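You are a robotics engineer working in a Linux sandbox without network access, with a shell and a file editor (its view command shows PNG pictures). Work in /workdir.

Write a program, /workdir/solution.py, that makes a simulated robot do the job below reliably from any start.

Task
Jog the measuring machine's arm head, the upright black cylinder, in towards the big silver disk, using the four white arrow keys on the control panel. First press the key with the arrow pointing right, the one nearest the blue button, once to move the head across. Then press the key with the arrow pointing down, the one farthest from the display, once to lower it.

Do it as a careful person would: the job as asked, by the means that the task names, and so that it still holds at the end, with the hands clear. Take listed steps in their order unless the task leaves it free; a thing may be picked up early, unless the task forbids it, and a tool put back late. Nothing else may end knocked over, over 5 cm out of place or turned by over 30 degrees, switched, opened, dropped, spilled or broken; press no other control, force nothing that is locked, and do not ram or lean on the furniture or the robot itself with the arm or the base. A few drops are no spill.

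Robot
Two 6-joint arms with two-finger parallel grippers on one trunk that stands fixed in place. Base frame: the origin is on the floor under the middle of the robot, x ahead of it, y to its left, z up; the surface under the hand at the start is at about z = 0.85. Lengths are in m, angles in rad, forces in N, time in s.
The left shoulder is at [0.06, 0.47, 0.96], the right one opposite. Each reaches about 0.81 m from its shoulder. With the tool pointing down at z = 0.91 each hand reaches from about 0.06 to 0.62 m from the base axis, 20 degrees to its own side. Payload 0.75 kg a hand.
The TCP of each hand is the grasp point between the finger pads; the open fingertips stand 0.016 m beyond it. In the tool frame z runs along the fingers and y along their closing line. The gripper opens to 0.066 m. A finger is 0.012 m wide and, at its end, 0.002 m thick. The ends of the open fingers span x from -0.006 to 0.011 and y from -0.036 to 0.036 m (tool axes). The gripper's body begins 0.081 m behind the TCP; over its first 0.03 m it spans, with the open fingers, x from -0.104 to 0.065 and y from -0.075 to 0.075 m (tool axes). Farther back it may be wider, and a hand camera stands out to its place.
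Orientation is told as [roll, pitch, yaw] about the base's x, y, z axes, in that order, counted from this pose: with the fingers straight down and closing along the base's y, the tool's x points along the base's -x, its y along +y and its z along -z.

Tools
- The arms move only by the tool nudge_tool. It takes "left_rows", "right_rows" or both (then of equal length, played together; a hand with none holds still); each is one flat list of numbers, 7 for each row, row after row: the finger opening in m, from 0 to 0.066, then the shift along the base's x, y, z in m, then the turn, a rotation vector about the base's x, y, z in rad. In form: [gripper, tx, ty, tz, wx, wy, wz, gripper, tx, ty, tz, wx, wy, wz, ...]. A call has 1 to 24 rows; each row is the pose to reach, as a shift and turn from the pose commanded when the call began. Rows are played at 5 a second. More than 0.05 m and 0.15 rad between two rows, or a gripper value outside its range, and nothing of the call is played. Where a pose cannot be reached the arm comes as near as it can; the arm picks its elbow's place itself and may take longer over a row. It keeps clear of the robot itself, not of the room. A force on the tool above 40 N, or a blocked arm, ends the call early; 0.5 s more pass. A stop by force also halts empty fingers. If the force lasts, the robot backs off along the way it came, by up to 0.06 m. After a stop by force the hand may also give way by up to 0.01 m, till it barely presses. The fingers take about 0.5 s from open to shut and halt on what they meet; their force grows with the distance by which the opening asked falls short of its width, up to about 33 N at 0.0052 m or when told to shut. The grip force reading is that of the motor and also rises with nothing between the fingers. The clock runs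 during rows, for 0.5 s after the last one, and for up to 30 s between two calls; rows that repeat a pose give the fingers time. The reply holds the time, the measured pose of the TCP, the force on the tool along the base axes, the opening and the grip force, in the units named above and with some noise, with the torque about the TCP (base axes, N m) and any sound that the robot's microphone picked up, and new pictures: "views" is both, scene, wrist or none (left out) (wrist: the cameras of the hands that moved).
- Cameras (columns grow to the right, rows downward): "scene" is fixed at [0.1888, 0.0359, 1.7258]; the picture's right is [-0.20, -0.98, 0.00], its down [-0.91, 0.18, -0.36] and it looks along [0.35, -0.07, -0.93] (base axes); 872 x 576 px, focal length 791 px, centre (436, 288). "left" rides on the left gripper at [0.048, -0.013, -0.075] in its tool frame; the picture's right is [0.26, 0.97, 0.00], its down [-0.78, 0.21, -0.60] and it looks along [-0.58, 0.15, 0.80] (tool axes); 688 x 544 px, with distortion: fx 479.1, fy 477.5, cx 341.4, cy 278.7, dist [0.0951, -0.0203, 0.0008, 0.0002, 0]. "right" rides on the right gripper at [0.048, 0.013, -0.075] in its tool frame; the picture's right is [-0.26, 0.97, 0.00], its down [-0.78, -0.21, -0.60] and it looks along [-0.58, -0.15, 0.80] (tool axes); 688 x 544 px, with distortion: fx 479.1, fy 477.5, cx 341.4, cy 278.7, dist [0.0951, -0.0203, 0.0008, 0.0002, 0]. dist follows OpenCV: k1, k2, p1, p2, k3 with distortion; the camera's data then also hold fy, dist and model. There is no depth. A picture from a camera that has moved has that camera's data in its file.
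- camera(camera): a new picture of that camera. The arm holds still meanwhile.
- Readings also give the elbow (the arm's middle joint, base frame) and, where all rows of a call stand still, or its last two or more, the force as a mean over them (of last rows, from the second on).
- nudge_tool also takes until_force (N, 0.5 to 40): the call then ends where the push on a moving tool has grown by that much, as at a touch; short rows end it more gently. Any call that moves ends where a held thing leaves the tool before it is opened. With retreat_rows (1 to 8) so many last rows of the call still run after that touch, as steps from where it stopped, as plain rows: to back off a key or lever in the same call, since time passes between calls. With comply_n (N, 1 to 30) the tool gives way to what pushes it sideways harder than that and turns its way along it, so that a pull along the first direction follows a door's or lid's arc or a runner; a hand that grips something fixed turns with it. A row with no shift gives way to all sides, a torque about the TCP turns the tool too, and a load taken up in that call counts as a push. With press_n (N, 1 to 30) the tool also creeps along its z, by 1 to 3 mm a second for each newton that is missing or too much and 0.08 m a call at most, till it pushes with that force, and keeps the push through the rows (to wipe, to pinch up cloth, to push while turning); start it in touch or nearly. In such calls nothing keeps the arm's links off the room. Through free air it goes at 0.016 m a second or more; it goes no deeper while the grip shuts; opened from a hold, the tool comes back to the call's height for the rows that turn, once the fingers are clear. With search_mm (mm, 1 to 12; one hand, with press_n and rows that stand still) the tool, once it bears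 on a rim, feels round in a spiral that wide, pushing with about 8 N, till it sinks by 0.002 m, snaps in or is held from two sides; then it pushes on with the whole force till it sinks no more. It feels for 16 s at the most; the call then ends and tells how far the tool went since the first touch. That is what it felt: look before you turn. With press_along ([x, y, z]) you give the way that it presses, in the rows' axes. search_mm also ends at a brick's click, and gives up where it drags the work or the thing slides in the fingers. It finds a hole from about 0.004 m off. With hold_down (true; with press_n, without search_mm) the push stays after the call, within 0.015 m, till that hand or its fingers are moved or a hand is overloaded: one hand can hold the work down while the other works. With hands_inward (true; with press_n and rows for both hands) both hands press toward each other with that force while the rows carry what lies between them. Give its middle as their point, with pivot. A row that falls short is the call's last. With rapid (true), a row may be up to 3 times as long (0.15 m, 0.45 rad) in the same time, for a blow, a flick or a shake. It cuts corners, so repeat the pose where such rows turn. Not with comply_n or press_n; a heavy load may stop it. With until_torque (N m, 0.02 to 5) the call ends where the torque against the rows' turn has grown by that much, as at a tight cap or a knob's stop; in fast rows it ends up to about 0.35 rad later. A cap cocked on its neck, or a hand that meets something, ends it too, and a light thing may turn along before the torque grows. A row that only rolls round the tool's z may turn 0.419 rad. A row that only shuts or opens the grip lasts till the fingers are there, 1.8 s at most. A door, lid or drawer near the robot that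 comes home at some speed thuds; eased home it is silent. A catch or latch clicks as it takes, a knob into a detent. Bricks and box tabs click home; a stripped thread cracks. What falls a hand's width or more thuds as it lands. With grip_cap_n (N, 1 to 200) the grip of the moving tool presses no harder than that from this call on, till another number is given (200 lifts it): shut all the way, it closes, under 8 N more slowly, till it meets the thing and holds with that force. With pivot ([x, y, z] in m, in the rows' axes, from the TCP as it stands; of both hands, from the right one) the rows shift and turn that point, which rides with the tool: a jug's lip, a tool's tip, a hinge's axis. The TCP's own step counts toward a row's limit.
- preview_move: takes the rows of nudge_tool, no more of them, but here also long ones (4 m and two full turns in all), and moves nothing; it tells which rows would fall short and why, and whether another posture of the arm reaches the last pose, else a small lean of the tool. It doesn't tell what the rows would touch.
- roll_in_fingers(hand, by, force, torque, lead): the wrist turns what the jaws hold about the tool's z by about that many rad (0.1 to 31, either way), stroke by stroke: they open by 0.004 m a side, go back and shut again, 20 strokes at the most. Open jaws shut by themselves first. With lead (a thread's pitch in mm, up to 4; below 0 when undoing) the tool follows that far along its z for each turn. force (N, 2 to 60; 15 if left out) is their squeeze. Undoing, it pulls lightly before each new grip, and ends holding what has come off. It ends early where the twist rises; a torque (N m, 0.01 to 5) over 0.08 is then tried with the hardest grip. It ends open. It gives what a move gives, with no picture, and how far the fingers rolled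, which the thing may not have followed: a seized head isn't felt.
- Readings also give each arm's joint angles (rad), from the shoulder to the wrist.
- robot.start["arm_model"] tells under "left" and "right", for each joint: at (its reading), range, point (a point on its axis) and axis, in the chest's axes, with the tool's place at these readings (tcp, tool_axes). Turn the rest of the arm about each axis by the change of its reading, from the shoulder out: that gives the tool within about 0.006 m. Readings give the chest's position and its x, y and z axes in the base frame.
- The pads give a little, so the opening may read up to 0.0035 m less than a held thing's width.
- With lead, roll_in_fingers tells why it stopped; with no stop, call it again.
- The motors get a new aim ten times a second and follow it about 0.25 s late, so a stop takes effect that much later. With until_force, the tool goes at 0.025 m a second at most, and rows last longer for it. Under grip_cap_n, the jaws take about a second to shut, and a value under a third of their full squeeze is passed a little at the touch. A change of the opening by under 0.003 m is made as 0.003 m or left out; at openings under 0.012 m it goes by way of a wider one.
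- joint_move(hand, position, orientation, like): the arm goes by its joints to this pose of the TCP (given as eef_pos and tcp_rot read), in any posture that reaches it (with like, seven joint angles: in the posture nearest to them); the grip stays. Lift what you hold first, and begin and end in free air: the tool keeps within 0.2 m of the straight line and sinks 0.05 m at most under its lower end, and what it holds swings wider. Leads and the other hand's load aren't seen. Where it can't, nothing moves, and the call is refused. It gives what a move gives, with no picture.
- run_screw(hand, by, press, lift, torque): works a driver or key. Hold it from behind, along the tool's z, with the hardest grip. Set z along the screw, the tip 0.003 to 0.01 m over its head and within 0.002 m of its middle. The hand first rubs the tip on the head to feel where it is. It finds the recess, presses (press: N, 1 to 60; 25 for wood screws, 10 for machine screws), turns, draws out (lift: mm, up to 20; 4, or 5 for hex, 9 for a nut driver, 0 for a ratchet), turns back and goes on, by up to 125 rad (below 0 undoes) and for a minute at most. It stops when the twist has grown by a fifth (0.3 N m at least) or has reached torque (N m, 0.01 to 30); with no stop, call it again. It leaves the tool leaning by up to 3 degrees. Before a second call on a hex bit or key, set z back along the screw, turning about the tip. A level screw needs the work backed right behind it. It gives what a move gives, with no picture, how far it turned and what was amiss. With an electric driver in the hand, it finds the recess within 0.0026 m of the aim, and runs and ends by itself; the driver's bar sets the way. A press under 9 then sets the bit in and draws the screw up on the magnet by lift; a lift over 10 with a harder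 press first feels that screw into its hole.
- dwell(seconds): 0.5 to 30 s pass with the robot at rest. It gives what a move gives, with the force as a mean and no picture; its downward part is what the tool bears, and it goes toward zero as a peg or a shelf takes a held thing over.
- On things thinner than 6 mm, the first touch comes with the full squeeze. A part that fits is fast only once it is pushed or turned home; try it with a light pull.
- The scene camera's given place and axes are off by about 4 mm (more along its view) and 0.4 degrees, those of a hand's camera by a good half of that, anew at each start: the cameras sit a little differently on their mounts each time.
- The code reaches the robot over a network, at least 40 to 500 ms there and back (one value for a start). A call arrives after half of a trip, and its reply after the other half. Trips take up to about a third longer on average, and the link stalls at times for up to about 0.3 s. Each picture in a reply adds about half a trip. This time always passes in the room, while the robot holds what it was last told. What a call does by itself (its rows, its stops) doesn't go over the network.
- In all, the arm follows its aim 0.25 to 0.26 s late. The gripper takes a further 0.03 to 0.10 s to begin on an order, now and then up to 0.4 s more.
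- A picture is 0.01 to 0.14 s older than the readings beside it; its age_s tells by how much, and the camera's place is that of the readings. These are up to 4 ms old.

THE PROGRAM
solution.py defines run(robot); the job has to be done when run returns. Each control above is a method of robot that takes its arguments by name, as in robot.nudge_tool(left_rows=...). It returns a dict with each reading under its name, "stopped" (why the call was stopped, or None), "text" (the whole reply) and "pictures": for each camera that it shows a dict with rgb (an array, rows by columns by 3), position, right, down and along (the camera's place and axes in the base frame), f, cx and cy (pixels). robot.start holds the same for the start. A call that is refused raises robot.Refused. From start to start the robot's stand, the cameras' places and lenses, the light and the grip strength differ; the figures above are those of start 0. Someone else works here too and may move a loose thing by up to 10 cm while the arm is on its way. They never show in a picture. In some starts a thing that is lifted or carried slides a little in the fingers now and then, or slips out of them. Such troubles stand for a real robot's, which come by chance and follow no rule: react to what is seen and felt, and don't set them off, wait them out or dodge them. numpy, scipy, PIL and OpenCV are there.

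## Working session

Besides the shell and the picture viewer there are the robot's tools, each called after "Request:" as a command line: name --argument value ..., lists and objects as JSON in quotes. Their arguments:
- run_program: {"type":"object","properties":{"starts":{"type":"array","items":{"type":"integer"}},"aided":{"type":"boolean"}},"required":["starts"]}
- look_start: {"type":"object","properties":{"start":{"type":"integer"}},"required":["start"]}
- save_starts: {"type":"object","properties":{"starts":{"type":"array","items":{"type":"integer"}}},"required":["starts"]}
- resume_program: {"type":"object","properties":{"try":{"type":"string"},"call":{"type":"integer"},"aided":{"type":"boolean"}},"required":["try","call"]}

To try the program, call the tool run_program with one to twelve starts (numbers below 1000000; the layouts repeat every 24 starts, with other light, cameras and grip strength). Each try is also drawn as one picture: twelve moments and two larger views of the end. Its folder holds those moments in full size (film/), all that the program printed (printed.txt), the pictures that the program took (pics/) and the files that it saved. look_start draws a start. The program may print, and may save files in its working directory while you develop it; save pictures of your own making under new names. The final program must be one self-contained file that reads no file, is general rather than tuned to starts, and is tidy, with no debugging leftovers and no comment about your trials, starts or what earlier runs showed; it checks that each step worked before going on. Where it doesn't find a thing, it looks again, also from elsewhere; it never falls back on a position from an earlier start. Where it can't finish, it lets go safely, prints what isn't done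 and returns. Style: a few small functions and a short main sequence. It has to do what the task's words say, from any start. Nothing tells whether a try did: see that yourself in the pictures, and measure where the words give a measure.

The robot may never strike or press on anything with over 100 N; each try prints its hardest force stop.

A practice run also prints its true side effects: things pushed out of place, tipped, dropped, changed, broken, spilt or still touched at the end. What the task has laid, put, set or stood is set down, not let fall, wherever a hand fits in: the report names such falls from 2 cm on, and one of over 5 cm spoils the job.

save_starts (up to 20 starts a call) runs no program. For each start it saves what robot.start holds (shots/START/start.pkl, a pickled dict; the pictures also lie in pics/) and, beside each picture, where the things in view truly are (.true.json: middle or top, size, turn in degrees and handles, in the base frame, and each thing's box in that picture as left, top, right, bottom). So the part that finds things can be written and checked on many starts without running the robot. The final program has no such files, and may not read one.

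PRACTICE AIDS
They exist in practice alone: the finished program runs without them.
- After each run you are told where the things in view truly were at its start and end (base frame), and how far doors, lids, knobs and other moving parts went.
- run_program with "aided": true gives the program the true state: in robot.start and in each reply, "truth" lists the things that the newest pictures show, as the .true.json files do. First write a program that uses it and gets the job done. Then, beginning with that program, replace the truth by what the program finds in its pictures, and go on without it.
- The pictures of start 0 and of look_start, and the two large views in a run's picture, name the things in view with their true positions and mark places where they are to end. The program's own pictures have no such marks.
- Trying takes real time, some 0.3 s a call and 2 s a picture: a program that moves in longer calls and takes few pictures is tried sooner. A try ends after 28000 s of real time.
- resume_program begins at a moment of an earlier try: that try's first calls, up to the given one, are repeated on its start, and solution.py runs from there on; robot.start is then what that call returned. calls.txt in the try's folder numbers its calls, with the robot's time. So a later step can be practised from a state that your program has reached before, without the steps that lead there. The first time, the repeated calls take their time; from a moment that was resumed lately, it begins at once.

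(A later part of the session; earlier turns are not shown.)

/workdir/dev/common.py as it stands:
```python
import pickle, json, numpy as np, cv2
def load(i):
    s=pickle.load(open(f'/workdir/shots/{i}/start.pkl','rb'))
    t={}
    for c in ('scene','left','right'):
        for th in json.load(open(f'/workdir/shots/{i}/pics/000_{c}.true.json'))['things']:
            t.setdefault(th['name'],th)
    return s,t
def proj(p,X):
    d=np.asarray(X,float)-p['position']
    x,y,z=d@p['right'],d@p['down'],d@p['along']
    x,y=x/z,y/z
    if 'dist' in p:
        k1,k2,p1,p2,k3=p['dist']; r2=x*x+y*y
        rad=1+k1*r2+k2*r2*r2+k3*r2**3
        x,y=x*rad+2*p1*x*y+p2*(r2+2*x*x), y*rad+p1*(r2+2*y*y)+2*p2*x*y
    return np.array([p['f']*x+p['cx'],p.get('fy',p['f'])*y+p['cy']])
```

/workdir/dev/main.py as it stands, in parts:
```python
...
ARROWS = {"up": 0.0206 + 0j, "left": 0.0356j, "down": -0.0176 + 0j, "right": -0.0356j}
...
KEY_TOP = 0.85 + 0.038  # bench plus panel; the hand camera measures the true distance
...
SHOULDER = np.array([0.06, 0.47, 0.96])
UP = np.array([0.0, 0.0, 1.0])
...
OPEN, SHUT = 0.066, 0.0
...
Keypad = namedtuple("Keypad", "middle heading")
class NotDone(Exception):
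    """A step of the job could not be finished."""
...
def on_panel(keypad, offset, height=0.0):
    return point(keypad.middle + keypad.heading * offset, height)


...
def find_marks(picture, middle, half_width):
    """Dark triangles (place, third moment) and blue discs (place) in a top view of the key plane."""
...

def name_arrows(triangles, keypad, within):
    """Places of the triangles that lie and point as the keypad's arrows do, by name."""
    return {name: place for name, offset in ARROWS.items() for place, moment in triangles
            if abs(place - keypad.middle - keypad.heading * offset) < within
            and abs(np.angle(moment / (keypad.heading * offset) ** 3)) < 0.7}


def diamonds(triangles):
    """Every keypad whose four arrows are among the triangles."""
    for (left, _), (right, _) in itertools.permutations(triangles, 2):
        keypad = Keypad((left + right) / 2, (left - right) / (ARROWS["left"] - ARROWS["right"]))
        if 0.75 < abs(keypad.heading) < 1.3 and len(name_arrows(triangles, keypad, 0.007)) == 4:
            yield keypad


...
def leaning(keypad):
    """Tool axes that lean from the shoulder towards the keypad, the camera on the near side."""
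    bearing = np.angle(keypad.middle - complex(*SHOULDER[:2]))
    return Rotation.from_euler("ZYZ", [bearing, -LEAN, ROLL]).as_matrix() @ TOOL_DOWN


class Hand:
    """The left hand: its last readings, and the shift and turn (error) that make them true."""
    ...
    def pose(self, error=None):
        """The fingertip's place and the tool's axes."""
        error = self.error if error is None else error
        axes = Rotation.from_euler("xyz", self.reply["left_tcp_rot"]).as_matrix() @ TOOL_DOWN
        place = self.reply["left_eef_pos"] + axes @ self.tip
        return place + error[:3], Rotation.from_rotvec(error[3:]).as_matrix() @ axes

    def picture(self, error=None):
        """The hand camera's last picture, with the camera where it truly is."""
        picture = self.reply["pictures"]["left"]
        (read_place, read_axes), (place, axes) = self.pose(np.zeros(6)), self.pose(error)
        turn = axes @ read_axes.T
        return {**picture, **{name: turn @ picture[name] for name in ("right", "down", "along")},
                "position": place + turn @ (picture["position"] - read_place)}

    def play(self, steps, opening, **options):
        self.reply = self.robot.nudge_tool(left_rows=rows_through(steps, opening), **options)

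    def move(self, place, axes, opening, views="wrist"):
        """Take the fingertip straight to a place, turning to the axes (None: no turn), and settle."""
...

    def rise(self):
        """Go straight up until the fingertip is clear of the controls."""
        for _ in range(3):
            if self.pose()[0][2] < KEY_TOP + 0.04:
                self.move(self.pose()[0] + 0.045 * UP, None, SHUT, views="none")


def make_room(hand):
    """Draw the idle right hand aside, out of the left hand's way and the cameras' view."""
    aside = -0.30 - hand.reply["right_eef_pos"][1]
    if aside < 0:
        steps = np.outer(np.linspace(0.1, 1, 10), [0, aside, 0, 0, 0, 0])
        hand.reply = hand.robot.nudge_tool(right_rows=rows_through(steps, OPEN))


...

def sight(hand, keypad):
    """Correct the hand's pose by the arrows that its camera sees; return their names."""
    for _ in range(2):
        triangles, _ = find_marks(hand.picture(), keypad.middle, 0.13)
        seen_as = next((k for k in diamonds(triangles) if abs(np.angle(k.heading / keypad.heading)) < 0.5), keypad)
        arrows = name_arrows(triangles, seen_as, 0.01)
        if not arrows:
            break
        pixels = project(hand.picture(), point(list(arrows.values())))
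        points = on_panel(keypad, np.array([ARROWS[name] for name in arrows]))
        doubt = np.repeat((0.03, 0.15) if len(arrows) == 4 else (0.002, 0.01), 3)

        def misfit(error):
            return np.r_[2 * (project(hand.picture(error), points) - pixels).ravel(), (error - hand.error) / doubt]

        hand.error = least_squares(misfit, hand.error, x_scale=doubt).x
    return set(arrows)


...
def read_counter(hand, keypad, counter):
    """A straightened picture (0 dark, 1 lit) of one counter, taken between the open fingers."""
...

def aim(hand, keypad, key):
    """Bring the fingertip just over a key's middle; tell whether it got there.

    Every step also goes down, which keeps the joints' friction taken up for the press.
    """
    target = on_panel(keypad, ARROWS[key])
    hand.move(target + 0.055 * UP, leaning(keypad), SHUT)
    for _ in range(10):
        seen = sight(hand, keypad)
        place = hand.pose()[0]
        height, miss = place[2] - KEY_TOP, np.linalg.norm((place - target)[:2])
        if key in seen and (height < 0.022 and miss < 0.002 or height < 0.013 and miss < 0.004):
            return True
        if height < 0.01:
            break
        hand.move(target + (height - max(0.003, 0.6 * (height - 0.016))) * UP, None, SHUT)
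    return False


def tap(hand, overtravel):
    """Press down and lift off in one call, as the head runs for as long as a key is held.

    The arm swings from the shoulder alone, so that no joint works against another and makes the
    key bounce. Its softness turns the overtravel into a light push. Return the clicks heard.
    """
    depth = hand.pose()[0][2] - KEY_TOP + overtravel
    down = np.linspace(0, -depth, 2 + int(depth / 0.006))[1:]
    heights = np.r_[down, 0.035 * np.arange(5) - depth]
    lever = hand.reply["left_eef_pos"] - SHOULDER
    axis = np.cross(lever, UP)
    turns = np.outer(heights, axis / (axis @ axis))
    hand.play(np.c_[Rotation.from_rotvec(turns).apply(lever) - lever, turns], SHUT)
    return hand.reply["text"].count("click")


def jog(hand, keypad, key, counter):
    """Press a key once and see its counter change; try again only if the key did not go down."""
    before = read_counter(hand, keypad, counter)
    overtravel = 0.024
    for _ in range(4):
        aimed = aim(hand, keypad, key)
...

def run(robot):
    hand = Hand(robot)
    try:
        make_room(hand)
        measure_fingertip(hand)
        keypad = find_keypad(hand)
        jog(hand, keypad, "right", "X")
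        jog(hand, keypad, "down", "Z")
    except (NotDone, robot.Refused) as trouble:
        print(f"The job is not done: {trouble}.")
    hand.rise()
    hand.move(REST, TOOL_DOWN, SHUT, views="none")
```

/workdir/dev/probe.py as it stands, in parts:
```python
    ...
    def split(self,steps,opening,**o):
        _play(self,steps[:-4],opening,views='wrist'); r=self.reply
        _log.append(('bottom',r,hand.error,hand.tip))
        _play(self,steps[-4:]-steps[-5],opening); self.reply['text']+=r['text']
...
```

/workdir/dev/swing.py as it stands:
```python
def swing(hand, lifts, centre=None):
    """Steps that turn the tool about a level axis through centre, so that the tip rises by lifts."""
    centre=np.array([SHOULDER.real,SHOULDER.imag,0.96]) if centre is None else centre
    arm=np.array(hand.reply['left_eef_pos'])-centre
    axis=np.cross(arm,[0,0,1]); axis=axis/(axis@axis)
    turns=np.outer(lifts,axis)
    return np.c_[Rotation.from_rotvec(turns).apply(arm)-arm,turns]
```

View /workdir/dev/a.png

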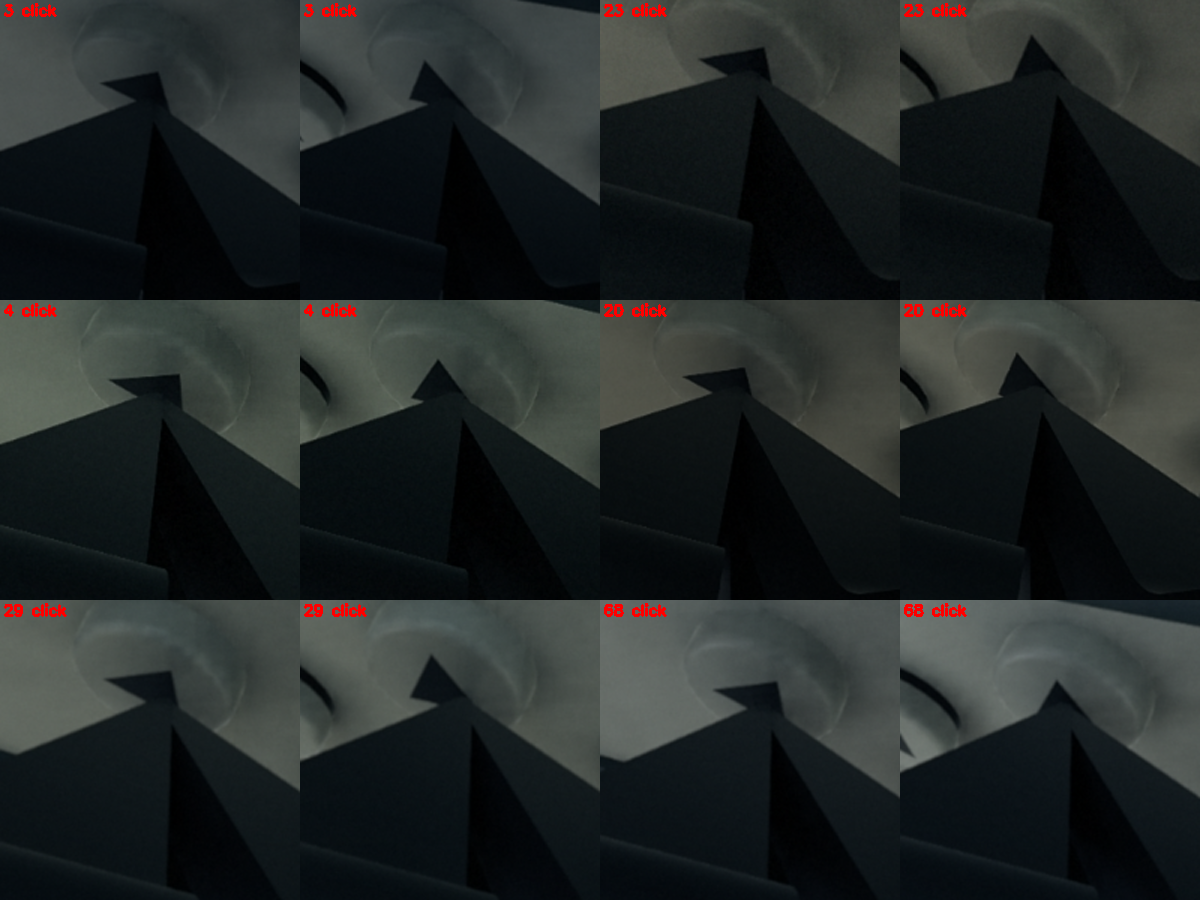

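```bash
cd /workdir; cat > dev/faults.py <<'E'


_pb,_tap,_fk,_diff=pictures_of_bench,tap,find_keypad,difference
def pictures_of_bench(hand):
    for n,p in enumerate(_pb(hand)):
        if n<2: p={**p,'rgb':p['rgb']*0+80}
        else: print('wrist view',n-2,[ (np.round(k.middle,3)) for k in diamonds(find_marks(p,.55+0j,.35)[0])][:1],len(find_marks(p,.55+0j,.35)[1]))
        yield p
def find_keypad(hand):
    k=_fk(hand); print('keypad',np.round(k.middle,3),np.round(np.degrees(np.angle(k.heading)),1)); return k
_n=[0]
def tap(hand,overtravel):
    _n[0]+=1
    return _tap(hand,-0.006 if _n[0]==1 else overtravel)
def difference(a,b):
    d=_diff(a,b); print('diff',round(float(d),2)); return d
E
cat dev/main.py dev/faults.py > solution.py
```

```text
(no output)
```

Request:
run_program --starts '[3,40,2]' --aided true

```text
start 3: the program ran to its end; ended at 58 s after 27 calls; force stops 0; side effects: none; picture: runs/017_start3/film.png
truly, at the start (base frame, m): jog right key middle [0.522, -0.022, 0.885], slid to -0.0 (shut 0.0, open 0.002); jog down key middle [0.504, 0.014, 0.885], slid to -0.0 (shut 0.0, open 0.002); jog left key middle [0.522, 0.05, 0.885], slid to -0.0 (shut 0.0, open 0.002); speed dial middle [0.537, 0.112, 0.89], turned to 60.0 degrees (shut 0.0, open 120.0); zero key middle [0.518, -0.135, 0.885], slid to -0.0 (shut 0.0, open 0.002); axis dial middle [0.537, 0.208, 0.89], turned to 0.0 degrees (shut 0.0, open 120.0); home key middle [0.518, -0.085, 0.885], slid to -0.0 (shut 0.0, open 0.002); measure key middle [0.518, -0.185, 0.885], slid to -0.0 (shut 0.0, open 0.002); jog up key middle [0.543, 0.014, 0.885], slid to -0.0 (shut 0.0, open 0.002); scan key middle [0.518, -0.235, 0.885], slid to -0.0 (shut 0.0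, open 0.002); mains switch middle [0.607, 0.205, 0.89], turned to 90.0 degrees (shut 0.0, open 90.0); emergency stop middle [0.597, -0.228, 0.905], slid to -0.0 (shut 0.0, open 0.006)
truly, at the end (base frame, m): jog right key middle [0.522, -0.022, 0.885], slid to -0.0 (shut 0.0, open 0.002); jog down key middle [0.504, 0.014, 0.885], slid to -0.0 (shut 0.0, open 0.002); axis dial middle [0.537, 0.208, 0.89], turned to 0.0 degrees (shut 0.0, open 120.0); speed dial middle [0.537, 0.112, 0.89], turned to 60.0 degrees (shut 0.0, open 120.0); jog left key middle [0.522, 0.05, 0.885], slid to -0.0 (shut 0.0, open 0.002); scan key middle [0.518, -0.235, 0.885], slid to -0.0 (shut 0.0, open 0.002); jog up key middle [0.543, 0.014, 0.885], slid to -0.0 (shut 0.0, open 0.002); measure key middle [0.518, -0.185, 0.885], slid to -0.0 (shut 0.0, open 0.002); zero key middle [0.518, -0.135, 0.885], slid to -0.0 (shut 0.0, open 0.002); alumina sample middle [0.527, -0.389, 0.859], turned -90.0 degrees; home key middle [0.518, -0.085, 0.885], slid to -0.0 (shut 0.0, open 0.002); emergency stop middle [0.597, -0.228, 0.905], slid to -0.0 (shut 0.0, open 0.006); graphite sample middle [0.527, -0.451, 0.86], turned -90.0 degrees; sample tray middle [0.558, -0.42, 0.854], turned -90.0 degrees; steel sample middle [0.589, -0.358, 0.858], turned -90.0 degrees
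truly, parts that move: jog right key slides from 0 (shut) to 2 (open) mm: -0 at the start, -0 to -0 on the way, -0 at the end; jog down key slides from 0 (shut) to 2 (open) mm: -0 at the start, -0 to -0 on the way, -0 at the end; jog left key slides from 0 (shut) to 2 (open) mm: -0 at the start, -0 to -0 on the way, -0 at the end; speed dial turns from 0 (shut) to 120 (open) degrees: 60 at the start, 60 to 60 on the way, 60 at the end; zero key slides from 0 (shut) to 2 (open) mm: -0 at the start, -0 to -0 on the way, -0 at the end; axis dial turns from 0 (shut) to 120 (open) degrees: 0 at the start, 0 to 0 on the way, 0 at the end; home key slides from 0 (shut) to 2 (open) mm: -0 at the start, -0 to -0 on the way, -0 at the end; measure key slides from 0 (shut) to 2 (open) mm: -0 at the start, -0 to -0 on the way, -0 at the end
wrist view 0 [np.complex128(0.523+0.018j)] 1
keypad (0.523+0.018j) 3.0
diff 0.07
diff 0.93
Pressed the right key (clicks heard: 1); the X counter moved.
diff 0.94
Pressed the down key (clicks heard: 1); the Z counter moved.

start 40: the program ran to its end; ended at 100 s after 56 calls; force stops 0; side effects: none; picture: runs/017_start40/film.png
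truly, at the start (base frame, m): jog right key middle [0.572, 0.028, 0.885], slid to -0.0 (shut 0.0, open 0.002); jog down key middle [0.554, 0.064, 0.885], slid to -0.0 (shut 0.0, open 0.002); zero key middle [0.568, -0.085, 0.885], slid to -0.0 (shut 0.0, open 0.002); measure key middle [0.568, -0.135, 0.885], slid to -0.0 (shut 0.0, open 0.002); home key middle [0.568, -0.035, 0.885], slid to -0.0 (shut 0.0, open 0.002); jog left key middle [0.572, 0.1, 0.885], slid to -0.0 (shut 0.0, open 0.002); scan key middle [0.568, -0.185, 0.885], slid to -0.0 (shut 0.0, open 0.002); speed dial middle [0.587, 0.162, 0.89], turned to 60.0 degrees (shut 0.0, open 120.0); axis dial middle [0.587, 0.258, 0.89], turned to 0.0 degrees (shut 0.0, open 120.0); jog up key middle [0.593, 0.064, 0.885], slid to -0.0 (shut 0.0, open 0.002); emergency stop middle [0.647, -0.178, 0.905], slid to -0.0 (shut 0.0, open 0.006); mains switch middle [0.657, 0.255, 0.89], turned to 90.0 degrees (shut 0.0, open 90.0)
truly, at the end (base frame, m): jog right key middle [0.572, 0.028, 0.885], slid to -0.0 (shut 0.0, open 0.002); jog down key middle [0.554, 0.064, 0.885], slid to -0.0 (shut 0.0, open 0.002); scan key middle [0.568, -0.185, 0.885], slid to -0.0 (shut 0.0, open 0.002); alumina sample middle [0.577, -0.339, 0.859], turned -90.0 degrees; graphite sample middle [0.577, -0.401, 0.86], turned -90.0 degrees; measure key middle [0.568, -0.135, 0.885], slid to -0.0 (shut 0.0, open 0.002); jog left key middle [0.572, 0.1, 0.885], slid to -0.0 (shut 0.0, open 0.002); speed dial middle [0.587, 0.162, 0.89], turned to 60.0 degrees (shut 0.0, open 120.0); sample tray middle [0.608, -0.37, 0.854], turned -90.0 degrees; zero key middle [0.568, -0.085, 0.885], slid to -0.0 (shut 0.0, open 0.002);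 jog up key middle [0.593, 0.064, 0.885], slid to -0.0 (shut 0.0, open 0.002); axis dial middle [0.587, 0.258, 0.89], turned to 0.0 degrees (shut 0.0, open 120.0); emergency stop middle [0.647, -0.178, 0.905], slid to -0.0 (shut 0.0, open 0.006); steel sample middle [0.639, -0.308, 0.858], turned -90.0 degrees; home key middle [0.568, -0.035, 0.885], slid to -0.0 (shut 0.0, open 0.002); brass sample middle [0.639, -0.37, 0.859], turned -90.0 degrees
truly, parts that move: jog right key slides from 0 (shut) to 2 (open) mm: -0 at the start, -0 to -0 on the way, -0 at the end; jog down key slides from 0 (shut) to 2 (open) mm: -0 at the start, -0 to -0 on the way, -0 at the end; zero key slides from 0 (shut) to 2 (open) mm: -0 at the start, -0 to -0 on the way, -0 at the end; measure key slides from 0 (shut) to 2 (open) mm: -0 at the start, -0 to -0 on the way, -0 at the end; home key slides from 0 (shut) to 2 (open) mm: -0 at the start, -0 to -0 on the way, -0 at the end; jog left key slides from 0 (shut) to 2 (open) mm: -0 at the start, -0 to -0 on the way, -0 at the end; scan key slides from 0 (shut) to 2 (open) mm: -0 at the start, -0 to -0 on the way, -0 at the end; speed dial turns from 0 (shut) to 120 (open) degrees: 60 at the start, 60 to 60 on the way, 60 at the end
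wrist view 0 [np.complex128(0.618+0.052j)] 1
keypad (0.618+0.052j) -10.8
The job is not done: the right key could not be pressed.

start 2: the program ran to its end; ended at 83 s after 49 calls; force stops 0; side effects: none; picture: runs/017_start2/film.png
truly, at the start (base frame, m): jog right key middle [0.522, 0.028, 0.885], slid to -0.0 (shut 0.0, open 0.002); jog down key middle [0.504, 0.064, 0.885], slid to -0.0 (shut 0.0, open 0.002); speed dial middle [0.537, 0.162, 0.89], turned to 60.0 degrees (shut 0.0, open 120.0); jog left key middle [0.522, 0.1, 0.885], slid to -0.0 (shut 0.0, open 0.002); zero key middle [0.518, -0.085, 0.885], slid to -0.0 (shut 0.0, open 0.002); home key middle [0.518, -0.035, 0.885], slid to -0.0 (shut 0.0, open 0.002); axis dial middle [0.537, 0.258, 0.89], turned to 0.0 degrees (shut 0.0, open 120.0); measure key middle [0.518, -0.135, 0.885], slid to -0.0 (shut 0.0, open 0.002); jog up key middle [0.543, 0.064, 0.885], slid to -0.0 (shut 0.0, open 0.002); scan key middle [0.518, -0.185, 0.885], slid to -0.0 (shut 0.0, open 0.002); mains switch middle [0.607, 0.255, 0.89], turned to 90.0 degrees (shut 0.0, open 90.0); emergency stop middle [0.597, -0.178, 0.905], slid to -0.0 (shut 0.0, open 0.006); alumina sample middle [0.527, -0.339, 0.859], turned -90.0 degrees
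truly, at the end (base frame, m): jog right key middle [0.522, 0.028, 0.885], slid to -0.0 (shut 0.0, open 0.002); jog down key middle [0.504, 0.064, 0.885], slid to -0.0 (shut 0.0, open 0.002); jog left key middle [0.522, 0.1, 0.885], slid to -0.0 (shut 0.0, open 0.002); speed dial middle [0.537, 0.162, 0.89], turned to 60.0 degrees (shut 0.0, open 120.0); scan key middle [0.518, -0.185, 0.885], slid to -0.0 (shut 0.0, open 0.002); jog up key middle [0.543, 0.064, 0.885], slid to -0.0 (shut 0.0, open 0.002); alumina sample middle [0.527, -0.339, 0.859], turned -90.0 degrees; home key middle [0.518, -0.035, 0.885], slid to -0.0 (shut 0.0, open 0.002); measure key middle [0.518, -0.135, 0.885], slid to -0.0 (shut 0.0, open 0.002); axis dial middle [0.537, 0.258, 0.89], turned to 0.0 degrees (shut 0.0, open 120.0); graphite sample middle [0.527, -0.401, 0.86], turned -90.0 degrees; zero key middle [0.518, -0.085, 0.885], slid to -0.0 (shut 0.0, open 0.002); sample tray middle [0.558, -0.37, 0.854], turned -90.0 degrees; emergency stop middle [0.597, -0.178, 0.905], slid to -0.0 (shut 0.0, open 0.006); steel sample middle [0.589, -0.308, 0.858], turned -90.0 degrees; brass sample middle [0.589, -0.37, 0.859], turned -90.0 degrees
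truly, parts that move: jog right key slides from 0 (shut) to 2 (open) mm: -0 at the start, -0 to -0 on the way, -0 at the end; jog down key slides from 0 (shut) to 2 (open) mm: -0 at the start, -0 to -0 on the way, -0 at the end; speed dial turns from 0 (shut) to 120 (open) degrees: 60 at the start, 60 to 60 on the way, 60 at the end; jog left key slides from 0 (shut) to 2 (open) mm: -0 at the start, -0 to -0 on the way, -0 at the end; zero key slides from 0 (shut) to 2 (open) mm: -0 at the start, -0 to -0 on the way, -0 at the end; home key slides from 0 (shut) to 2 (open) mm: -0 at the start, -0 to -0 on the way, -0 at the end; axis dial turns from 0 (shut) to 120 (open) degrees: 0 at the start, 0 to 0 on the way, 0 at the end; measure key slides from 0 (shut) to 2 (open) mm: -0 at the start, -0 to -0 on the way, -0 at the end
wrist view 0 [np.complex128(0.535+0.078j)] 1
keypad (0.535+0.078j) -9.7
The job is not done: the right key could not be pressed.
```

```bash
cd /workdir; ls runs/017_start2/pics | head -30 | tr '\n' ' '; python - <<'E'
import pickle,sys,glob,numpy as np,cv2
sys.path.insert(0,'dev')
from main import *
class R: start=None
n=0;false=[];cnt={}
for r in sorted(glob.glob('runs/01[056]_start*')):
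    for l in pickle.load(open(r+'/log.pkl','rb')):
        if l[0]=='sight':
            h=Hand(R); h.reply,h.error,h.tip=l[1:4]; kp=Keypad(*l[4]); n+=1
            tri,_=find_marks(h.picture(),kp.middle,.13)
            k=len(name_arrows(tri,kp,.01)); cnt[k]=cnt.get(k,0)+1
            for p,m in tri:
                d=min(abs(p-kp.middle-kp.heading*o) for o in ARROWS.values())
                if d>.003: false.append((r[5:],np.round((p-kp.middle)*1e3),round(d*1e3),list(name_arrows([(p,m)],kp,.04))))
print(n,cnt,len(false)); print([f for f in false if f[3]][:20]); print(sorted(f[2] for f in false))
fs=sorted(glob.glob('runs/017_start2/pics/*left.png'))[2:8]
ims=[cv2.imread(f)[:360] for f in fs]
cv2.imwrite('dev/a.png',cv2.resize(np.vstack([np.hstack(ims[i:i+3]) for i in(0,3)]),None,fx=.55,fy=.55,interpolation=cv2.INTER_AREA))
E
```

```text
000_left.json 000_left.png 000_right.json 000_right.png 000_scene.json 000_scene.png 002_left.json 002_left.png 003_scene.json 003_scene.png 004_scene.json 004_scene.png 005_left.json 005_left.png 006_left.json 006_left.png 008_left.json 008_left.png 009_left.json 009_left.png 010_left.json 010_left.png 012_left.json 012_left.png 013_left.json 013_left.png 014_left.json 014_left.png 015_left.json 015_left.png 263 {4: 147, 2: 34, 3: 64, 1: 18} 488
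[('010_start15', np.complex128(-3-22j), 14, ['up']), ('010_start17', np.complex128(-5-23j), 14, ['up']), ('010_start2', np.complex128(16-11j), 12, ['down']), ('010_start4', np.complex128(-6-23j), 14, ['up']), ('010_start55', np.complex128(16-11j), 12, ['down']), ('010_start7', np.complex128(-3-21j), 15, ['up']), ('010_start7', np.complex128(15-10j), 11, ['down']), ('015_start2', np.complex128(16-10j), 11, ['down']), ('015_start55', np.complex128(16-10j), 11, ['down']), ('016_start29', np.complex128(20-13j), 13, ['down']), ('016_start3', np.complex128(18-16j), 16, ['down']), ('016_start3', np.complex128(18-16j), 16, ['down']), ('016_start4', np.complex128(-4-23j), 14, ['up']), ('016_start68', np.complex128(20-14j), 14, ['down']), ('016_start68', np.complex128(20-14j), 15, ['down'])]
[11, 11, 11, 11, 11, 12, 12, 12, 12, 12, 12, 12, 12, 13, 13, 13, 14, 14, 14, 14, 14, 14, 15, 15, 16, 16, 16, 16, 16, 16, 16, 16, 16, 17, 17, 18, 18, 18, 18, 19, 19, 22, 23, 24, 24, 24, 26, 28, 28, 29, 29, 40, 41, 41, 41, 42, 48, 48, 49, 49, 49, 49, 49, 49, 49, 50, 50, 50, 50, 50, 51, 51, 51, 51, 51, 52, 52, 53, 55, 55, 55, 56, 57, 59, 59, 60, 60, 61, 61, 61, 62, 62, 64, 64, 65, 66, 69, 70, 72, 76, 78, 79, 80, 81, 81, 83, 83, 84, 86, 86, 86, 86, 87, 88, 89, 90, 91, 91, 91, 91, 91, 91, 91, 91, 91, 91, 91, 91, 91, 91, 91, 91, 91, 91, 91, 91, 91, 91, 92, 92, 92, 92, 92, 92, 92, 92, 92, 92, 92, 92, 92, 92, 92, 92, 92, 92, 92, 92, 92, 92, 92, 92, 92, 92, 92, 92, 92, 92, 92, 92, 92, 92, 92, 92, 92, 92, 92, 92, 92, 92, 92, 92, 92, 92, 92, 92, 92, 92, 92, 92, 92, 92, 92, 92, 92, 92, 92, 92, 92, 92, 92, 92, 92, 92, 92, 92, 92, 92, 92, 92, 92, 93, 93, 93, 93, 93, 94, 94, 94, 96, 97, 98, 98, 99, 99, 104, 104, 105, 105, 105, 105, 105, 105, 105, 105, 105, 105, 105, 105, 105, 105, 105, 105, 105, 105, 105, 105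, 105, 105, 105, 105, 105, 105, 105, 105, 105, 105, 105, 105, 105, 105, 105, 105, 105, 105, 105, 105, 105, 105, 105, 105, 105, 105, 105, 105, 105, 105, 105, 105, 105, 106, 106, 106, 106, 106, 106, 106, 106, 106, 106, 106, 106, 106, 106, 106, 106, 106, 106, 106, 106, 106, 106, 106, 106, 106, 106, 106, 106, 106, 106, 106, 106, 106, 106, 106, 106, 106, 106, 106, 106, 106, 106, 106, 106, 106, 106, 106, 106, 106, 106, 106, 106, 106, 106, 106, 106, 106, 106, 106, 106, 106, 106, 106, 106, 106, 106, 106, 106, 106, 106, 106, 106, 106, 106, 106, 106, 106, 106, 106, 106, 106, 106, 106, 106, 106, 106, 106, 106, 107, 107, 107, 107, 107, 107, 107, 107, 108, 108, 108, 108, 108, 108, 109, 109, 109, 109, 110, 110, 111, 111, 112, 112, 114, 115, 115, 117, 117, 118, 118, 118, 121, 121, 122, 122, 122, 123, 124, 124, 125, 126, 126, 127, 128, 128, 131, 131, 131, 131, 131, 131, 132, 132, 132, 132, 133, 133, 133, 133, 133, 133, 133, 133, 133, 133, 133, 133, 134, 134, 136, 136, 136, 137, 138, 138, 138, 138, 138, 138, 139, 139, 139, 139, 139, 139, 140, 141, 144, 144, 146, 146, 146, 146, 146, 147, 147, 147, 147, 147, 147, 147, 148, 148, 148, 148, 148, 149, 149, 150, 155, 155, 155, 155, 156, 156, 156, 156, 157, 157]
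```

View /workdir/dev/a.png

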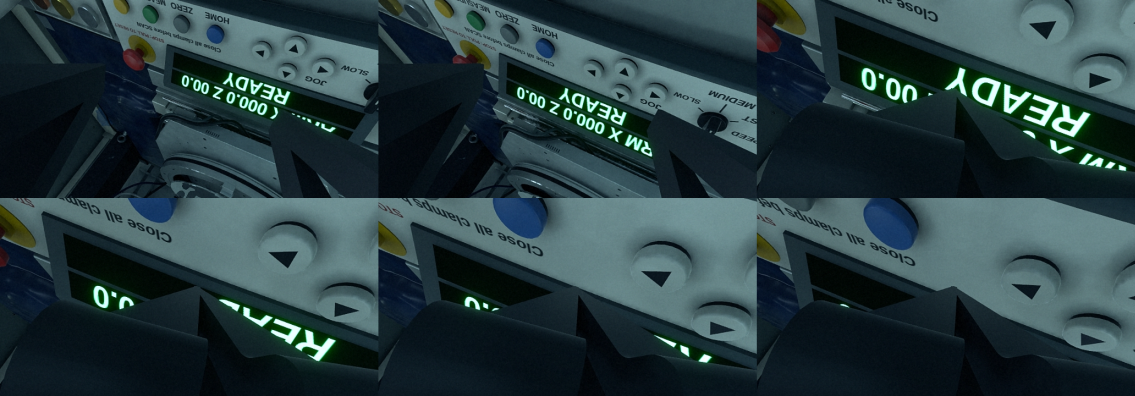

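```bash
cd /workdir; python - <<'E'
p='/workdir/dev/main.py'
s=open(p).read()
old=s[s.index('def name_arrows('):s.index('def diamonds(')]
new='''def name_arrows(triangles, keypad, within):
    """Places of the triangles that lie and point as the keypad's arrows do, by name."""
    arrows = {}
    for name, offset in ARROWS.items():
        spoke = keypad.heading * offset
        misses = [place - keypad.middle - spoke for place, moment in triangles if abs(np.angle(moment / spoke**3)) < 0.7]
        miss = min(misses, key=abs, default=np.inf)
        if abs(miss) < within:
            arrows[name] = keypad.middle + spoke + miss
    return arrows


'''
s=s.replace(old,new)
old=s[s.index('def sight(hand, keypad):'):s.index('        if not arrows:\n')]
new='''def arrows_in_view(picture, keypad):
    """The arrows that lie where they are expected or, if there are more, that agree nearby."""
    triangles, _ = find_marks(picture, keypad.middle, 0.13)
    guesses = [guess for guess in diamonds(triangles) if abs(np.angle(guess.heading / keypad.heading)) < 0.5]
    middles = [place - keypad.heading * offset for place, _ in triangles for offset in ARROWS.values()]
    guesses += [Keypad(middle, keypad.heading) for middle in middles if abs(middle - keypad.middle) < 0.05]
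    groups = [name_arrows(triangles, guess, 0.007) for guess in guesses]
    return max([name_arrows(triangles, keypad, 0.007)] + [group for group in groups if len(group) > 1], key=len)


def sight(hand, keypad):
    """Correct the hand's pose by the arrows that its camera sees; return their names."""
    for _ in range(2):
        arrows = arrows_in_view(hand.picture(), keypad)
'''
s=s.replace(old,new)
open(p,'w').write(s)
E
cat > dev/sighttest.py <<'E'
import pickle,sys,glob,numpy as np
sys.path.insert(0,'dev')
from main import *
class R: start=None
rng=np.random.default_rng(0)
for size in (0,.012,.03):
    out={};chg=0
    for r in sorted(glob.glob('runs/01[056]_start*')):
        for l in pickle.load(open(r+'/log.pkl','rb')):
            if l[0]=='sight':
                h=Hand(R); h.reply,h.error,h.tip=l[1:4]; kp=Keypad(*l[4]); p0=h.pose()[0]
                n0=set(name_arrows(find_marks(h.picture(),kp.middle,.13)[0],kp,.003))
                a=rng.uniform(0,6.3); h.error=h.error+np.r_[size*np.cos(a),size*np.sin(a),0,0,0,0]
                s=sight(h,kp); chg+=bool(s-n0)
                out.setdefault(len(s),[]).append(np.linalg.norm(h.pose()[0]-p0)*1e3)
    print(size,'false names',chg,{k:(len(v),np.percentile(v,[50,100]).round(1).tolist()) for k,v in sorted(out.items())})
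E
python dev/sighttest.py
cat > dev/scenetest.py <<'E'
import sys,numpy as np
sys.path.insert(0,'dev')
from common import load
import main
from main import *
E=[];miss=[]
for i in range(80):
    s,t=load(i); main.pictures_of_bench=lambda h:[s['pictures']['scene']]
    try: k=find_keypad(None)
    except NotDone: miss.append(i); continue
    c=t['jog right key']['centre']; d=on_panel(k,ARROWS['right'])[:2]-c[:2]; E.append([*d*1e3,np.degrees(np.angle(k.heading))])
E=np.array(E); print(miss,E.mean(0).round(1),E.std(0).round(1),abs(E).max(0).round(1))
E
python dev/scenetest.py
```

```text
0 false names 1 {1: (18, [0.1, 0.1]), 2: (34, [0.1, 0.4]), 3: (63, [0.1, 0.5]), 4: (148, [0.3, 2.1])}
0.012 false names 3 {0: (18, [12.0, 12.0]), 2: (31, [0.9, 2.0]), 3: (68, [0.3, 1.7]), 4: (146, [0.5, 2.0])}
0.03 false names 1 {0: (18, [30.0, 30.0]), 2: (33, [1.9, 5.0]), 3: (65, [0.3, 2.9]), 4: (147, [0.5, 1.9])}
[48] [-0.1 -0.3  0.1] [4.3 4.2 0.2] [11.5 12.6  0.6]
```

```bash
cd /workdir; cat dev/main.py dev/faults.py > solution.py
```

```text
(no output)
```

Request:
run_program --starts '[40,2]' --aided true

```text
start 40: the program ran to its end; ended at 91 s after 43 calls; force stops 0; side effects: none; picture: runs/018_start40/film.png
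truly, at the start (base frame, m): jog right key middle [0.572, 0.028, 0.885], slid to -0.0 (shut 0.0, open 0.002); jog down key middle [0.554, 0.064, 0.885], slid to -0.0 (shut 0.0, open 0.002); zero key middle [0.568, -0.085, 0.885], slid to -0.0 (shut 0.0, open 0.002); measure key middle [0.568, -0.135, 0.885], slid to -0.0 (shut 0.0, open 0.002); home key middle [0.568, -0.035, 0.885], slid to -0.0 (shut 0.0, open 0.002); jog left key middle [0.572, 0.1, 0.885], slid to -0.0 (shut 0.0, open 0.002); scan key middle [0.568, -0.185, 0.885], slid to -0.0 (shut 0.0, open 0.002); speed dial middle [0.587, 0.162, 0.89], turned to 60.0 degrees (shut 0.0, open 120.0); axis dial middle [0.587, 0.258, 0.89], turned to 0.0 degrees (shut 0.0, open 120.0); jog up key middle [0.593, 0.064, 0.885], slid to -0.0 (shut 0.0, open 0.002); emergency stop middle [0.647, -0.178, 0.905], slid to -0.0 (shut 0.0, open 0.006); mains switch middle [0.657, 0.255, 0.89], turned to 90.0 degrees (shut 0.0, open 90.0)
truly, at the end (base frame, m): jog right key middle [0.572, 0.028, 0.885], slid to -0.0 (shut 0.0, open 0.002); jog down key middle [0.554, 0.064, 0.885], slid to -0.0 (shut 0.0, open 0.002); scan key middle [0.568, -0.185, 0.885], slid to -0.0 (shut 0.0, open 0.002); alumina sample middle [0.577, -0.339, 0.859], turned -90.0 degrees; graphite sample middle [0.577, -0.401, 0.86], turned -90.0 degrees; measure key middle [0.568, -0.135, 0.885], slid to -0.0 (shut 0.0, open 0.002); jog left key middle [0.572, 0.1, 0.885], slid to -0.0 (shut 0.0, open 0.002); speed dial middle [0.587, 0.162, 0.89], turned to 60.0 degrees (shut 0.0, open 120.0); sample tray middle [0.608, -0.37, 0.854], turned -90.0 degrees; zero key middle [0.568, -0.085, 0.885], slid to -0.0 (shut 0.0, open 0.002);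 jog up key middle [0.593, 0.064, 0.885], slid to -0.0 (shut 0.0, open 0.002); axis dial middle [0.587, 0.258, 0.89], turned to 0.0 degrees (shut 0.0, open 120.0); home key middle [0.568, -0.035, 0.885], slid to -0.0 (shut 0.0, open 0.002); emergency stop middle [0.647, -0.178, 0.905], slid to -0.0 (shut 0.0, open 0.006); steel sample middle [0.639, -0.308, 0.858], turned -90.0 degrees; brass sample middle [0.639, -0.37, 0.859], turned -90.0 degrees
truly, parts that move: jog right key slides from 0 (shut) to 2 (open) mm: -0 at the start, -0 to -0 on the way, -0 at the end; jog down key slides from 0 (shut) to 2 (open) mm: -0 at the start, -0 to -0 on the way, -0 at the end; zero key slides from 0 (shut) to 2 (open) mm: -0 at the start, -0 to -0 on the way, -0 at the end; measure key slides from 0 (shut) to 2 (open) mm: -0 at the start, -0 to -0 on the way, -0 at the end; home key slides from 0 (shut) to 2 (open) mm: -0 at the start, -0 to -0 on the way, -0 at the end; jog left key slides from 0 (shut) to 2 (open) mm: -0 at the start, -0 to -0 on the way, -0 at the end; scan key slides from 0 (shut) to 2 (open) mm: -0 at the start, -0 to -0 on the way, -0 at the end; speed dial turns from 0 (shut) to 120 (open) degrees: 60 at the start, 60 to 60 on the way, 60 at the end
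wrist view 0 [np.complex128(0.618+0.053j)] 1
keypad (0.618+0.053j) -10.7
diff 0.07
diff 0.94
Pressed the right key (clicks heard: 1); the X counter moved.
diff 0.96
Pressed the down key (clicks heard: 1); the Z counter moved.

start 2: the program ran to its end; ended at 66 s after 31 calls; force stops 0; side effects: none; picture: runs/018_start2/film.png
truly, at the start (base frame, m): jog right key middle [0.522, 0.028, 0.885], slid to -0.0 (shut 0.0, open 0.002); jog down key middle [0.504, 0.064, 0.885], slid to -0.0 (shut 0.0, open 0.002); speed dial middle [0.537, 0.162, 0.89], turned to 60.0 degrees (shut 0.0, open 120.0); jog left key middle [0.522, 0.1, 0.885], slid to -0.0 (shut 0.0, open 0.002); zero key middle [0.518, -0.085, 0.885], slid to -0.0 (shut 0.0, open 0.002); home key middle [0.518, -0.035, 0.885], slid to -0.0 (shut 0.0, open 0.002); axis dial middle [0.537, 0.258, 0.89], turned to 0.0 degrees (shut 0.0, open 120.0); measure key middle [0.518, -0.135, 0.885], slid to -0.0 (shut 0.0, open 0.002); jog up key middle [0.543, 0.064, 0.885], slid to -0.0 (shut 0.0, open 0.002); scan key middle [0.518, -0.185, 0.885], slid to -0.0 (shut 0.0, open 0.002); mains switch middle [0.607, 0.255, 0.89], turned to 90.0 degrees (shut 0.0, open 90.0); emergency stop middle [0.597, -0.178, 0.905], slid to -0.0 (shut 0.0, open 0.006); alumina sample middle [0.527, -0.339, 0.859], turned -90.0 degrees
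truly, at the end (base frame, m): jog right key middle [0.522, 0.028, 0.885], slid to -0.0 (shut 0.0, open 0.002); jog down key middle [0.504, 0.064, 0.885], slid to -0.0 (shut 0.0, open 0.002); jog left key middle [0.522, 0.1, 0.885], slid to -0.0 (shut 0.0, open 0.002); speed dial middle [0.537, 0.162, 0.89], turned to 60.0 degrees (shut 0.0, open 120.0); scan key middle [0.518, -0.185, 0.885], slid to -0.0 (shut 0.0, open 0.002); jog up key middle [0.543, 0.064, 0.885], slid to -0.0 (shut 0.0, open 0.002); alumina sample middle [0.527, -0.339, 0.859], turned -90.0 degrees; axis dial middle [0.537, 0.258, 0.89], turned to 0.0 degrees (shut 0.0, open 120.0); measure key middle [0.518, -0.135, 0.885], slid to -0.0 (shut 0.0, open 0.002); home key middle [0.518, -0.035, 0.885], slid to -0.0 (shut 0.0, open 0.002); graphite sample middle [0.527, -0.401, 0.86], turned -90.0 degrees; zero key middle [0.518, -0.085, 0.885], slid to -0.0 (shut 0.0, open 0.002); sample tray middle [0.558, -0.37, 0.854], turned -90.0 degrees; emergency stop middle [0.597, -0.178, 0.905], slid to -0.0 (shut 0.0, open 0.006); steel sample middle [0.589, -0.308, 0.858], turned -90.0 degrees; brass sample middle [0.589, -0.37, 0.859], turned -90.0 degrees
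truly, parts that move: jog right key slides from 0 (shut) to 2 (open) mm: -0 at the start, -0 to -0 on the way, -0 at the end; jog down key slides from 0 (shut) to 2 (open) mm: -0 at the start, -0 to -0 on the way, -0 at the end; speed dial turns from 0 (shut) to 120 (open) degrees: 60 at the start, 60 to 60 on the way, 60 at the end; jog left key slides from 0 (shut) to 2 (open) mm: -0 at the start, -0 to -0 on the way, -0 at the end; zero key slides from 0 (shut) to 2 (open) mm: -0 at the start, -0 to -0 on the way, -0 at the end; home key slides from 0 (shut) to 2 (open) mm: -0 at the start, -0 to -0 on the way, -0 at the end; axis dial turns from 0 (shut) to 120 (open) degrees: 0 at the start, 0 to 0 on the way, 0 at the end; measure key slides from 0 (shut) to 2 (open) mm: -0 at the start, -0 to -0 on the way, -0 at the end
wrist view 0 [np.complex128(0.535+0.078j)] 1
keypad (0.535+0.078j) -9.7
diff 0.08
diff 0.89
Pressed the right key (clicks heard: 1); the X counter moved.
diff 0.94
Pressed the down key (clicks heard: 1); the Z counter moved.
```

```bash
cd /workdir; python - <<'E'
import glob,cv2,numpy as np
fs=sorted(glob.glob('runs/018_start40/pics/*left.png'))[2:]
ims=[]
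for f in fs:
    im=cv2.resize(cv2.imread(f)[:400],None,fx=.28,fy=.28,interpolation=cv2.INTER_AREA); cv2.putText(im,f.split('/')[-1][:3],(2,108),0,.5,(0,0,255),1); ims.append(im)
while len(ims)%6: ims.append(ims[0]*0)
cv2.imwrite('dev/a.png',np.vstack([np.hstack(ims[i:i+6]) for i in range(0,len(ims),6)]))
E
```

```text
(no output)
```

View /workdir/dev/a.png

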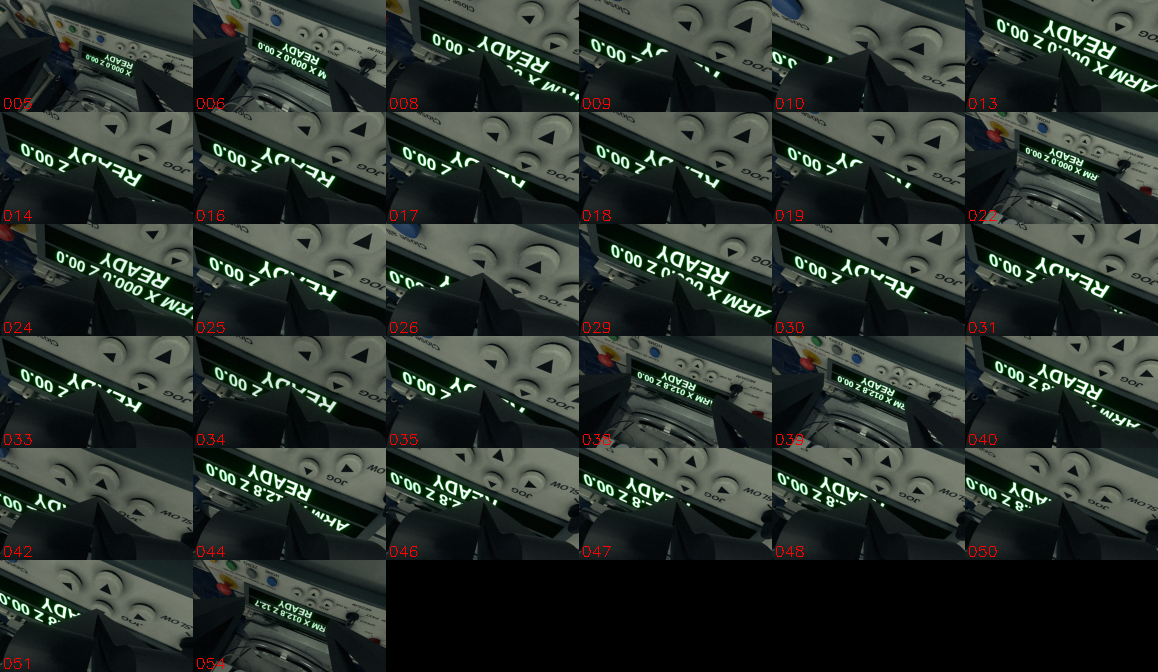

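```bash
cd /workdir; cat > dev/steps.py <<'E'
import pickle,sys,glob,numpy as np
sys.path.insert(0,'dev')
from main import *
class R: start=None
rows=[];first=[]
for r in sorted(glob.glob(sys.argv[1])):
    keys=iter(['right','down','x']); key=next(keys); prev=None
    for l in pickle.load(open(r+'/log.pkl','rb')):
        if l[0]=='diff': key=next(keys); prev=None
        if l[0]=='sight' and l[1]['left_opening']<.01:
            h=Hand(R); h.reply,h.error,h.tip=l[1:4]; kp=Keypad(*l[4])
            u=kp.middle-complex(*SHOULDER[:2]); u/=abs(u)
            d=(h.pose()[0]-on_panel(kp,ARROWS[key]))*1e3; c=complex(d[0],d[1])/u
            if prev is None: first.append([c.real,c.imag,d[2]])
            else:
                cmd=-max(3,.6*(prev[2]-16)); rows.append([*prev,cmd,d[2],d[2]-prev[2]-cmd,c.real])
            prev=[c.real,c.imag,d[2]]
first=np.array(first); rows=np.array(rows); np.set_printoptions(suppress=True,linewidth=150)
print('first',first.mean(0).round(1),first.std(0).round(1),first.min(0).round(1),first.max(0).round(1))
print('r,t,h,cmd,new h,excess,new r'); print(rows[np.argsort(rows[:,5])[:12]].round(1)); print(len(rows),rows[:,4].min())
E
python dev/steps.py 'runs/01[056]_start*'
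```

```text
first [-3.  -1.2 55.8] [1.8 3.  7.1] [-7.  -8.7 45. ] [-0.1  6.  68.9]
r,t,h,cmd,new h,excess,new r
[[  3.3   0.7  34.9 -11.4  16.   -7.6  -1.7]
 [  3.1   1.2  32.1  -9.7  15.3  -7.2  -1.2]
 [  3.1   1.8  32.2  -9.7  16.5  -5.9  -1.1]
 [  2.5  -0.   35.1 -11.5  19.4  -4.2  -1.1]
 [ -0.1   0.5  26.1  -6.1  15.9  -4.2  -1.2]
 [  2.7   0.3  34.6 -11.1  19.4  -4.   -1.3]
 [  2.9   2.2  32.3  -9.8  18.7  -3.8  -0.8]
 [  1.2   1.1  22.1  -3.7  15.   -3.4  -1.2]
 [ -1.3   1.5  16.5  -3.   10.9  -2.5  -1.3]
 [ -1.4   1.5  13.4  -3.    8.1  -2.3  -1.6]
 [  4.   -0.6  29.9  -8.3  19.9  -1.7   0.2]
 [  1.8   0.4  23.1  -4.3  17.5  -1.4   0.9]]
131 8.120750119662624
```

```bash
cd /workdir; python - <<'E'
p='/workdir/dev/main.py'
s=open(p).read()
old=s[s.index('    def rise(self):'):s.index('def make_room(')]
new='''    def swing(self, heights):
        """Lower or raise the shut hand from the shoulder alone.

        No joint then works against another, which would make a key bounce under the fingertip.
        """
        lever = self.reply["left_eef_pos"] - SHOULDER
        axis = np.cross(lever, UP)
        turns = np.outer(heights, axis / (axis @ axis))
        self.play(np.c_[Rotation.from_rotvec(turns).apply(lever) - lever, turns], SHUT)

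    def rise(self):
        """Go up until the fingertip is clear of the controls."""
        for _ in range(3):
            if self.pose()[0][2] < KEY_TOP + 0.04:
                self.swing([0.03, 0.06, 0.06])


'''
s=s.replace(old,new)
old=s[s.index('def aim(hand, keypad, key):'):s.index('def run(robot):')]
new='''def aim(hand, keypad, key):
    """Bring the fingertip just over a key's middle; tell whether it got there.

    Every step also goes down, which keeps the joints' friction taken up for the press. It goes
    down less after a wide miss, since a step to the side lets the soft arm sink by itself.
    """
    target = on_panel(keypad, ARROWS[key])
    hand.move(target + 0.06 * UP, leaning(keypad), SHUT)
    for _ in range(12):
        seen = sight(hand, keypad)
        place = hand.pose()[0]
        height, miss = place[2] - KEY_TOP, np.linalg.norm((place - target)[:2])
        if key in seen and height < 0.024 and miss < 0.0025:
            return True
        if height < 0.01 + 2 * miss and height < 0.035:
            break
        descent = max(0.003, 0.6 * (height - 0.016) - 2 * miss)
        hand.move(target + (height - descent) * UP, None, SHUT)
    return False


def tap(hand, overtravel):
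    """Press and lift off in one call, as the head runs while a key is held; count the clicks.

    The soft arm turns the overtravel into a light push.
    """
    depth = hand.pose()[0][2] - KEY_TOP + overtravel
    down = np.linspace(0, -depth, 2 + int(depth / 0.006))[1:]
    hand.swing(np.r_[down, 0.035 * np.arange(5) - depth])
    return hand.reply["text"].count("click")


def jog(hand, keypad, key, counter):
    """Press a key once and see its counter change; try again only if the key did not go down."""
    before = read_counter(hand, keypad, counter)
    for overtravel in (0.024, 0.028, 0.032, 0.036, 0.04):
        clicks = tap(hand, overtravel) if aim(hand, keypad, key) else 0
        hand.rise()
        if difference(before, read_counter(hand, keypad, counter)) > 0.35:
            print(f"Pressed the {key} key (clicks heard: {clicks}); the {counter} counter moved.")
            return
        if clicks:
            raise NotDone(f"a key clicked, but the {counter} counter did not move")
    raise NotDone(f"the {key} key could not be pressed")


'''
s=s.replace(old,new)
s=s.replace("        if height < 0.01 + 2 * miss and height < 0.035:\n","        if height < min(0.01 + 2 * miss, 0.035):\n")
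open(p,'w').write(s)
E
cat >> dev/faults.py <<'E'
_aim,_sight,_play=aim,sight,Hand.play
_tr=[];_c=[0]
def sight(hand,keypad):
    s=_sight(hand,keypad); _tr.append(f"{len(s)}:{(hand.pose()[0][2]-KEY_TOP)*1e3:.0f}"); return s
def aim(hand,keypad,key):
    _tr.clear(); a=_aim(hand,keypad,key); print('aim',a,*_tr); return a
def _p(self,steps,opening,**o):
    if len(steps)>8 and opening==SHUT and o.get('views')=='wrist':
        _c[0]+=1
        if _c[0]==2: o['until_force']=0.5
    _play(self,steps,opening,**o)
    if self.reply['stopped']: print('STOP',self.reply['stopped'][:60],list(self.reply['pictures']))
Hand.play=_p
E
cat dev/main.py dev/faults.py > solution.py
```

```text
(no output)
```

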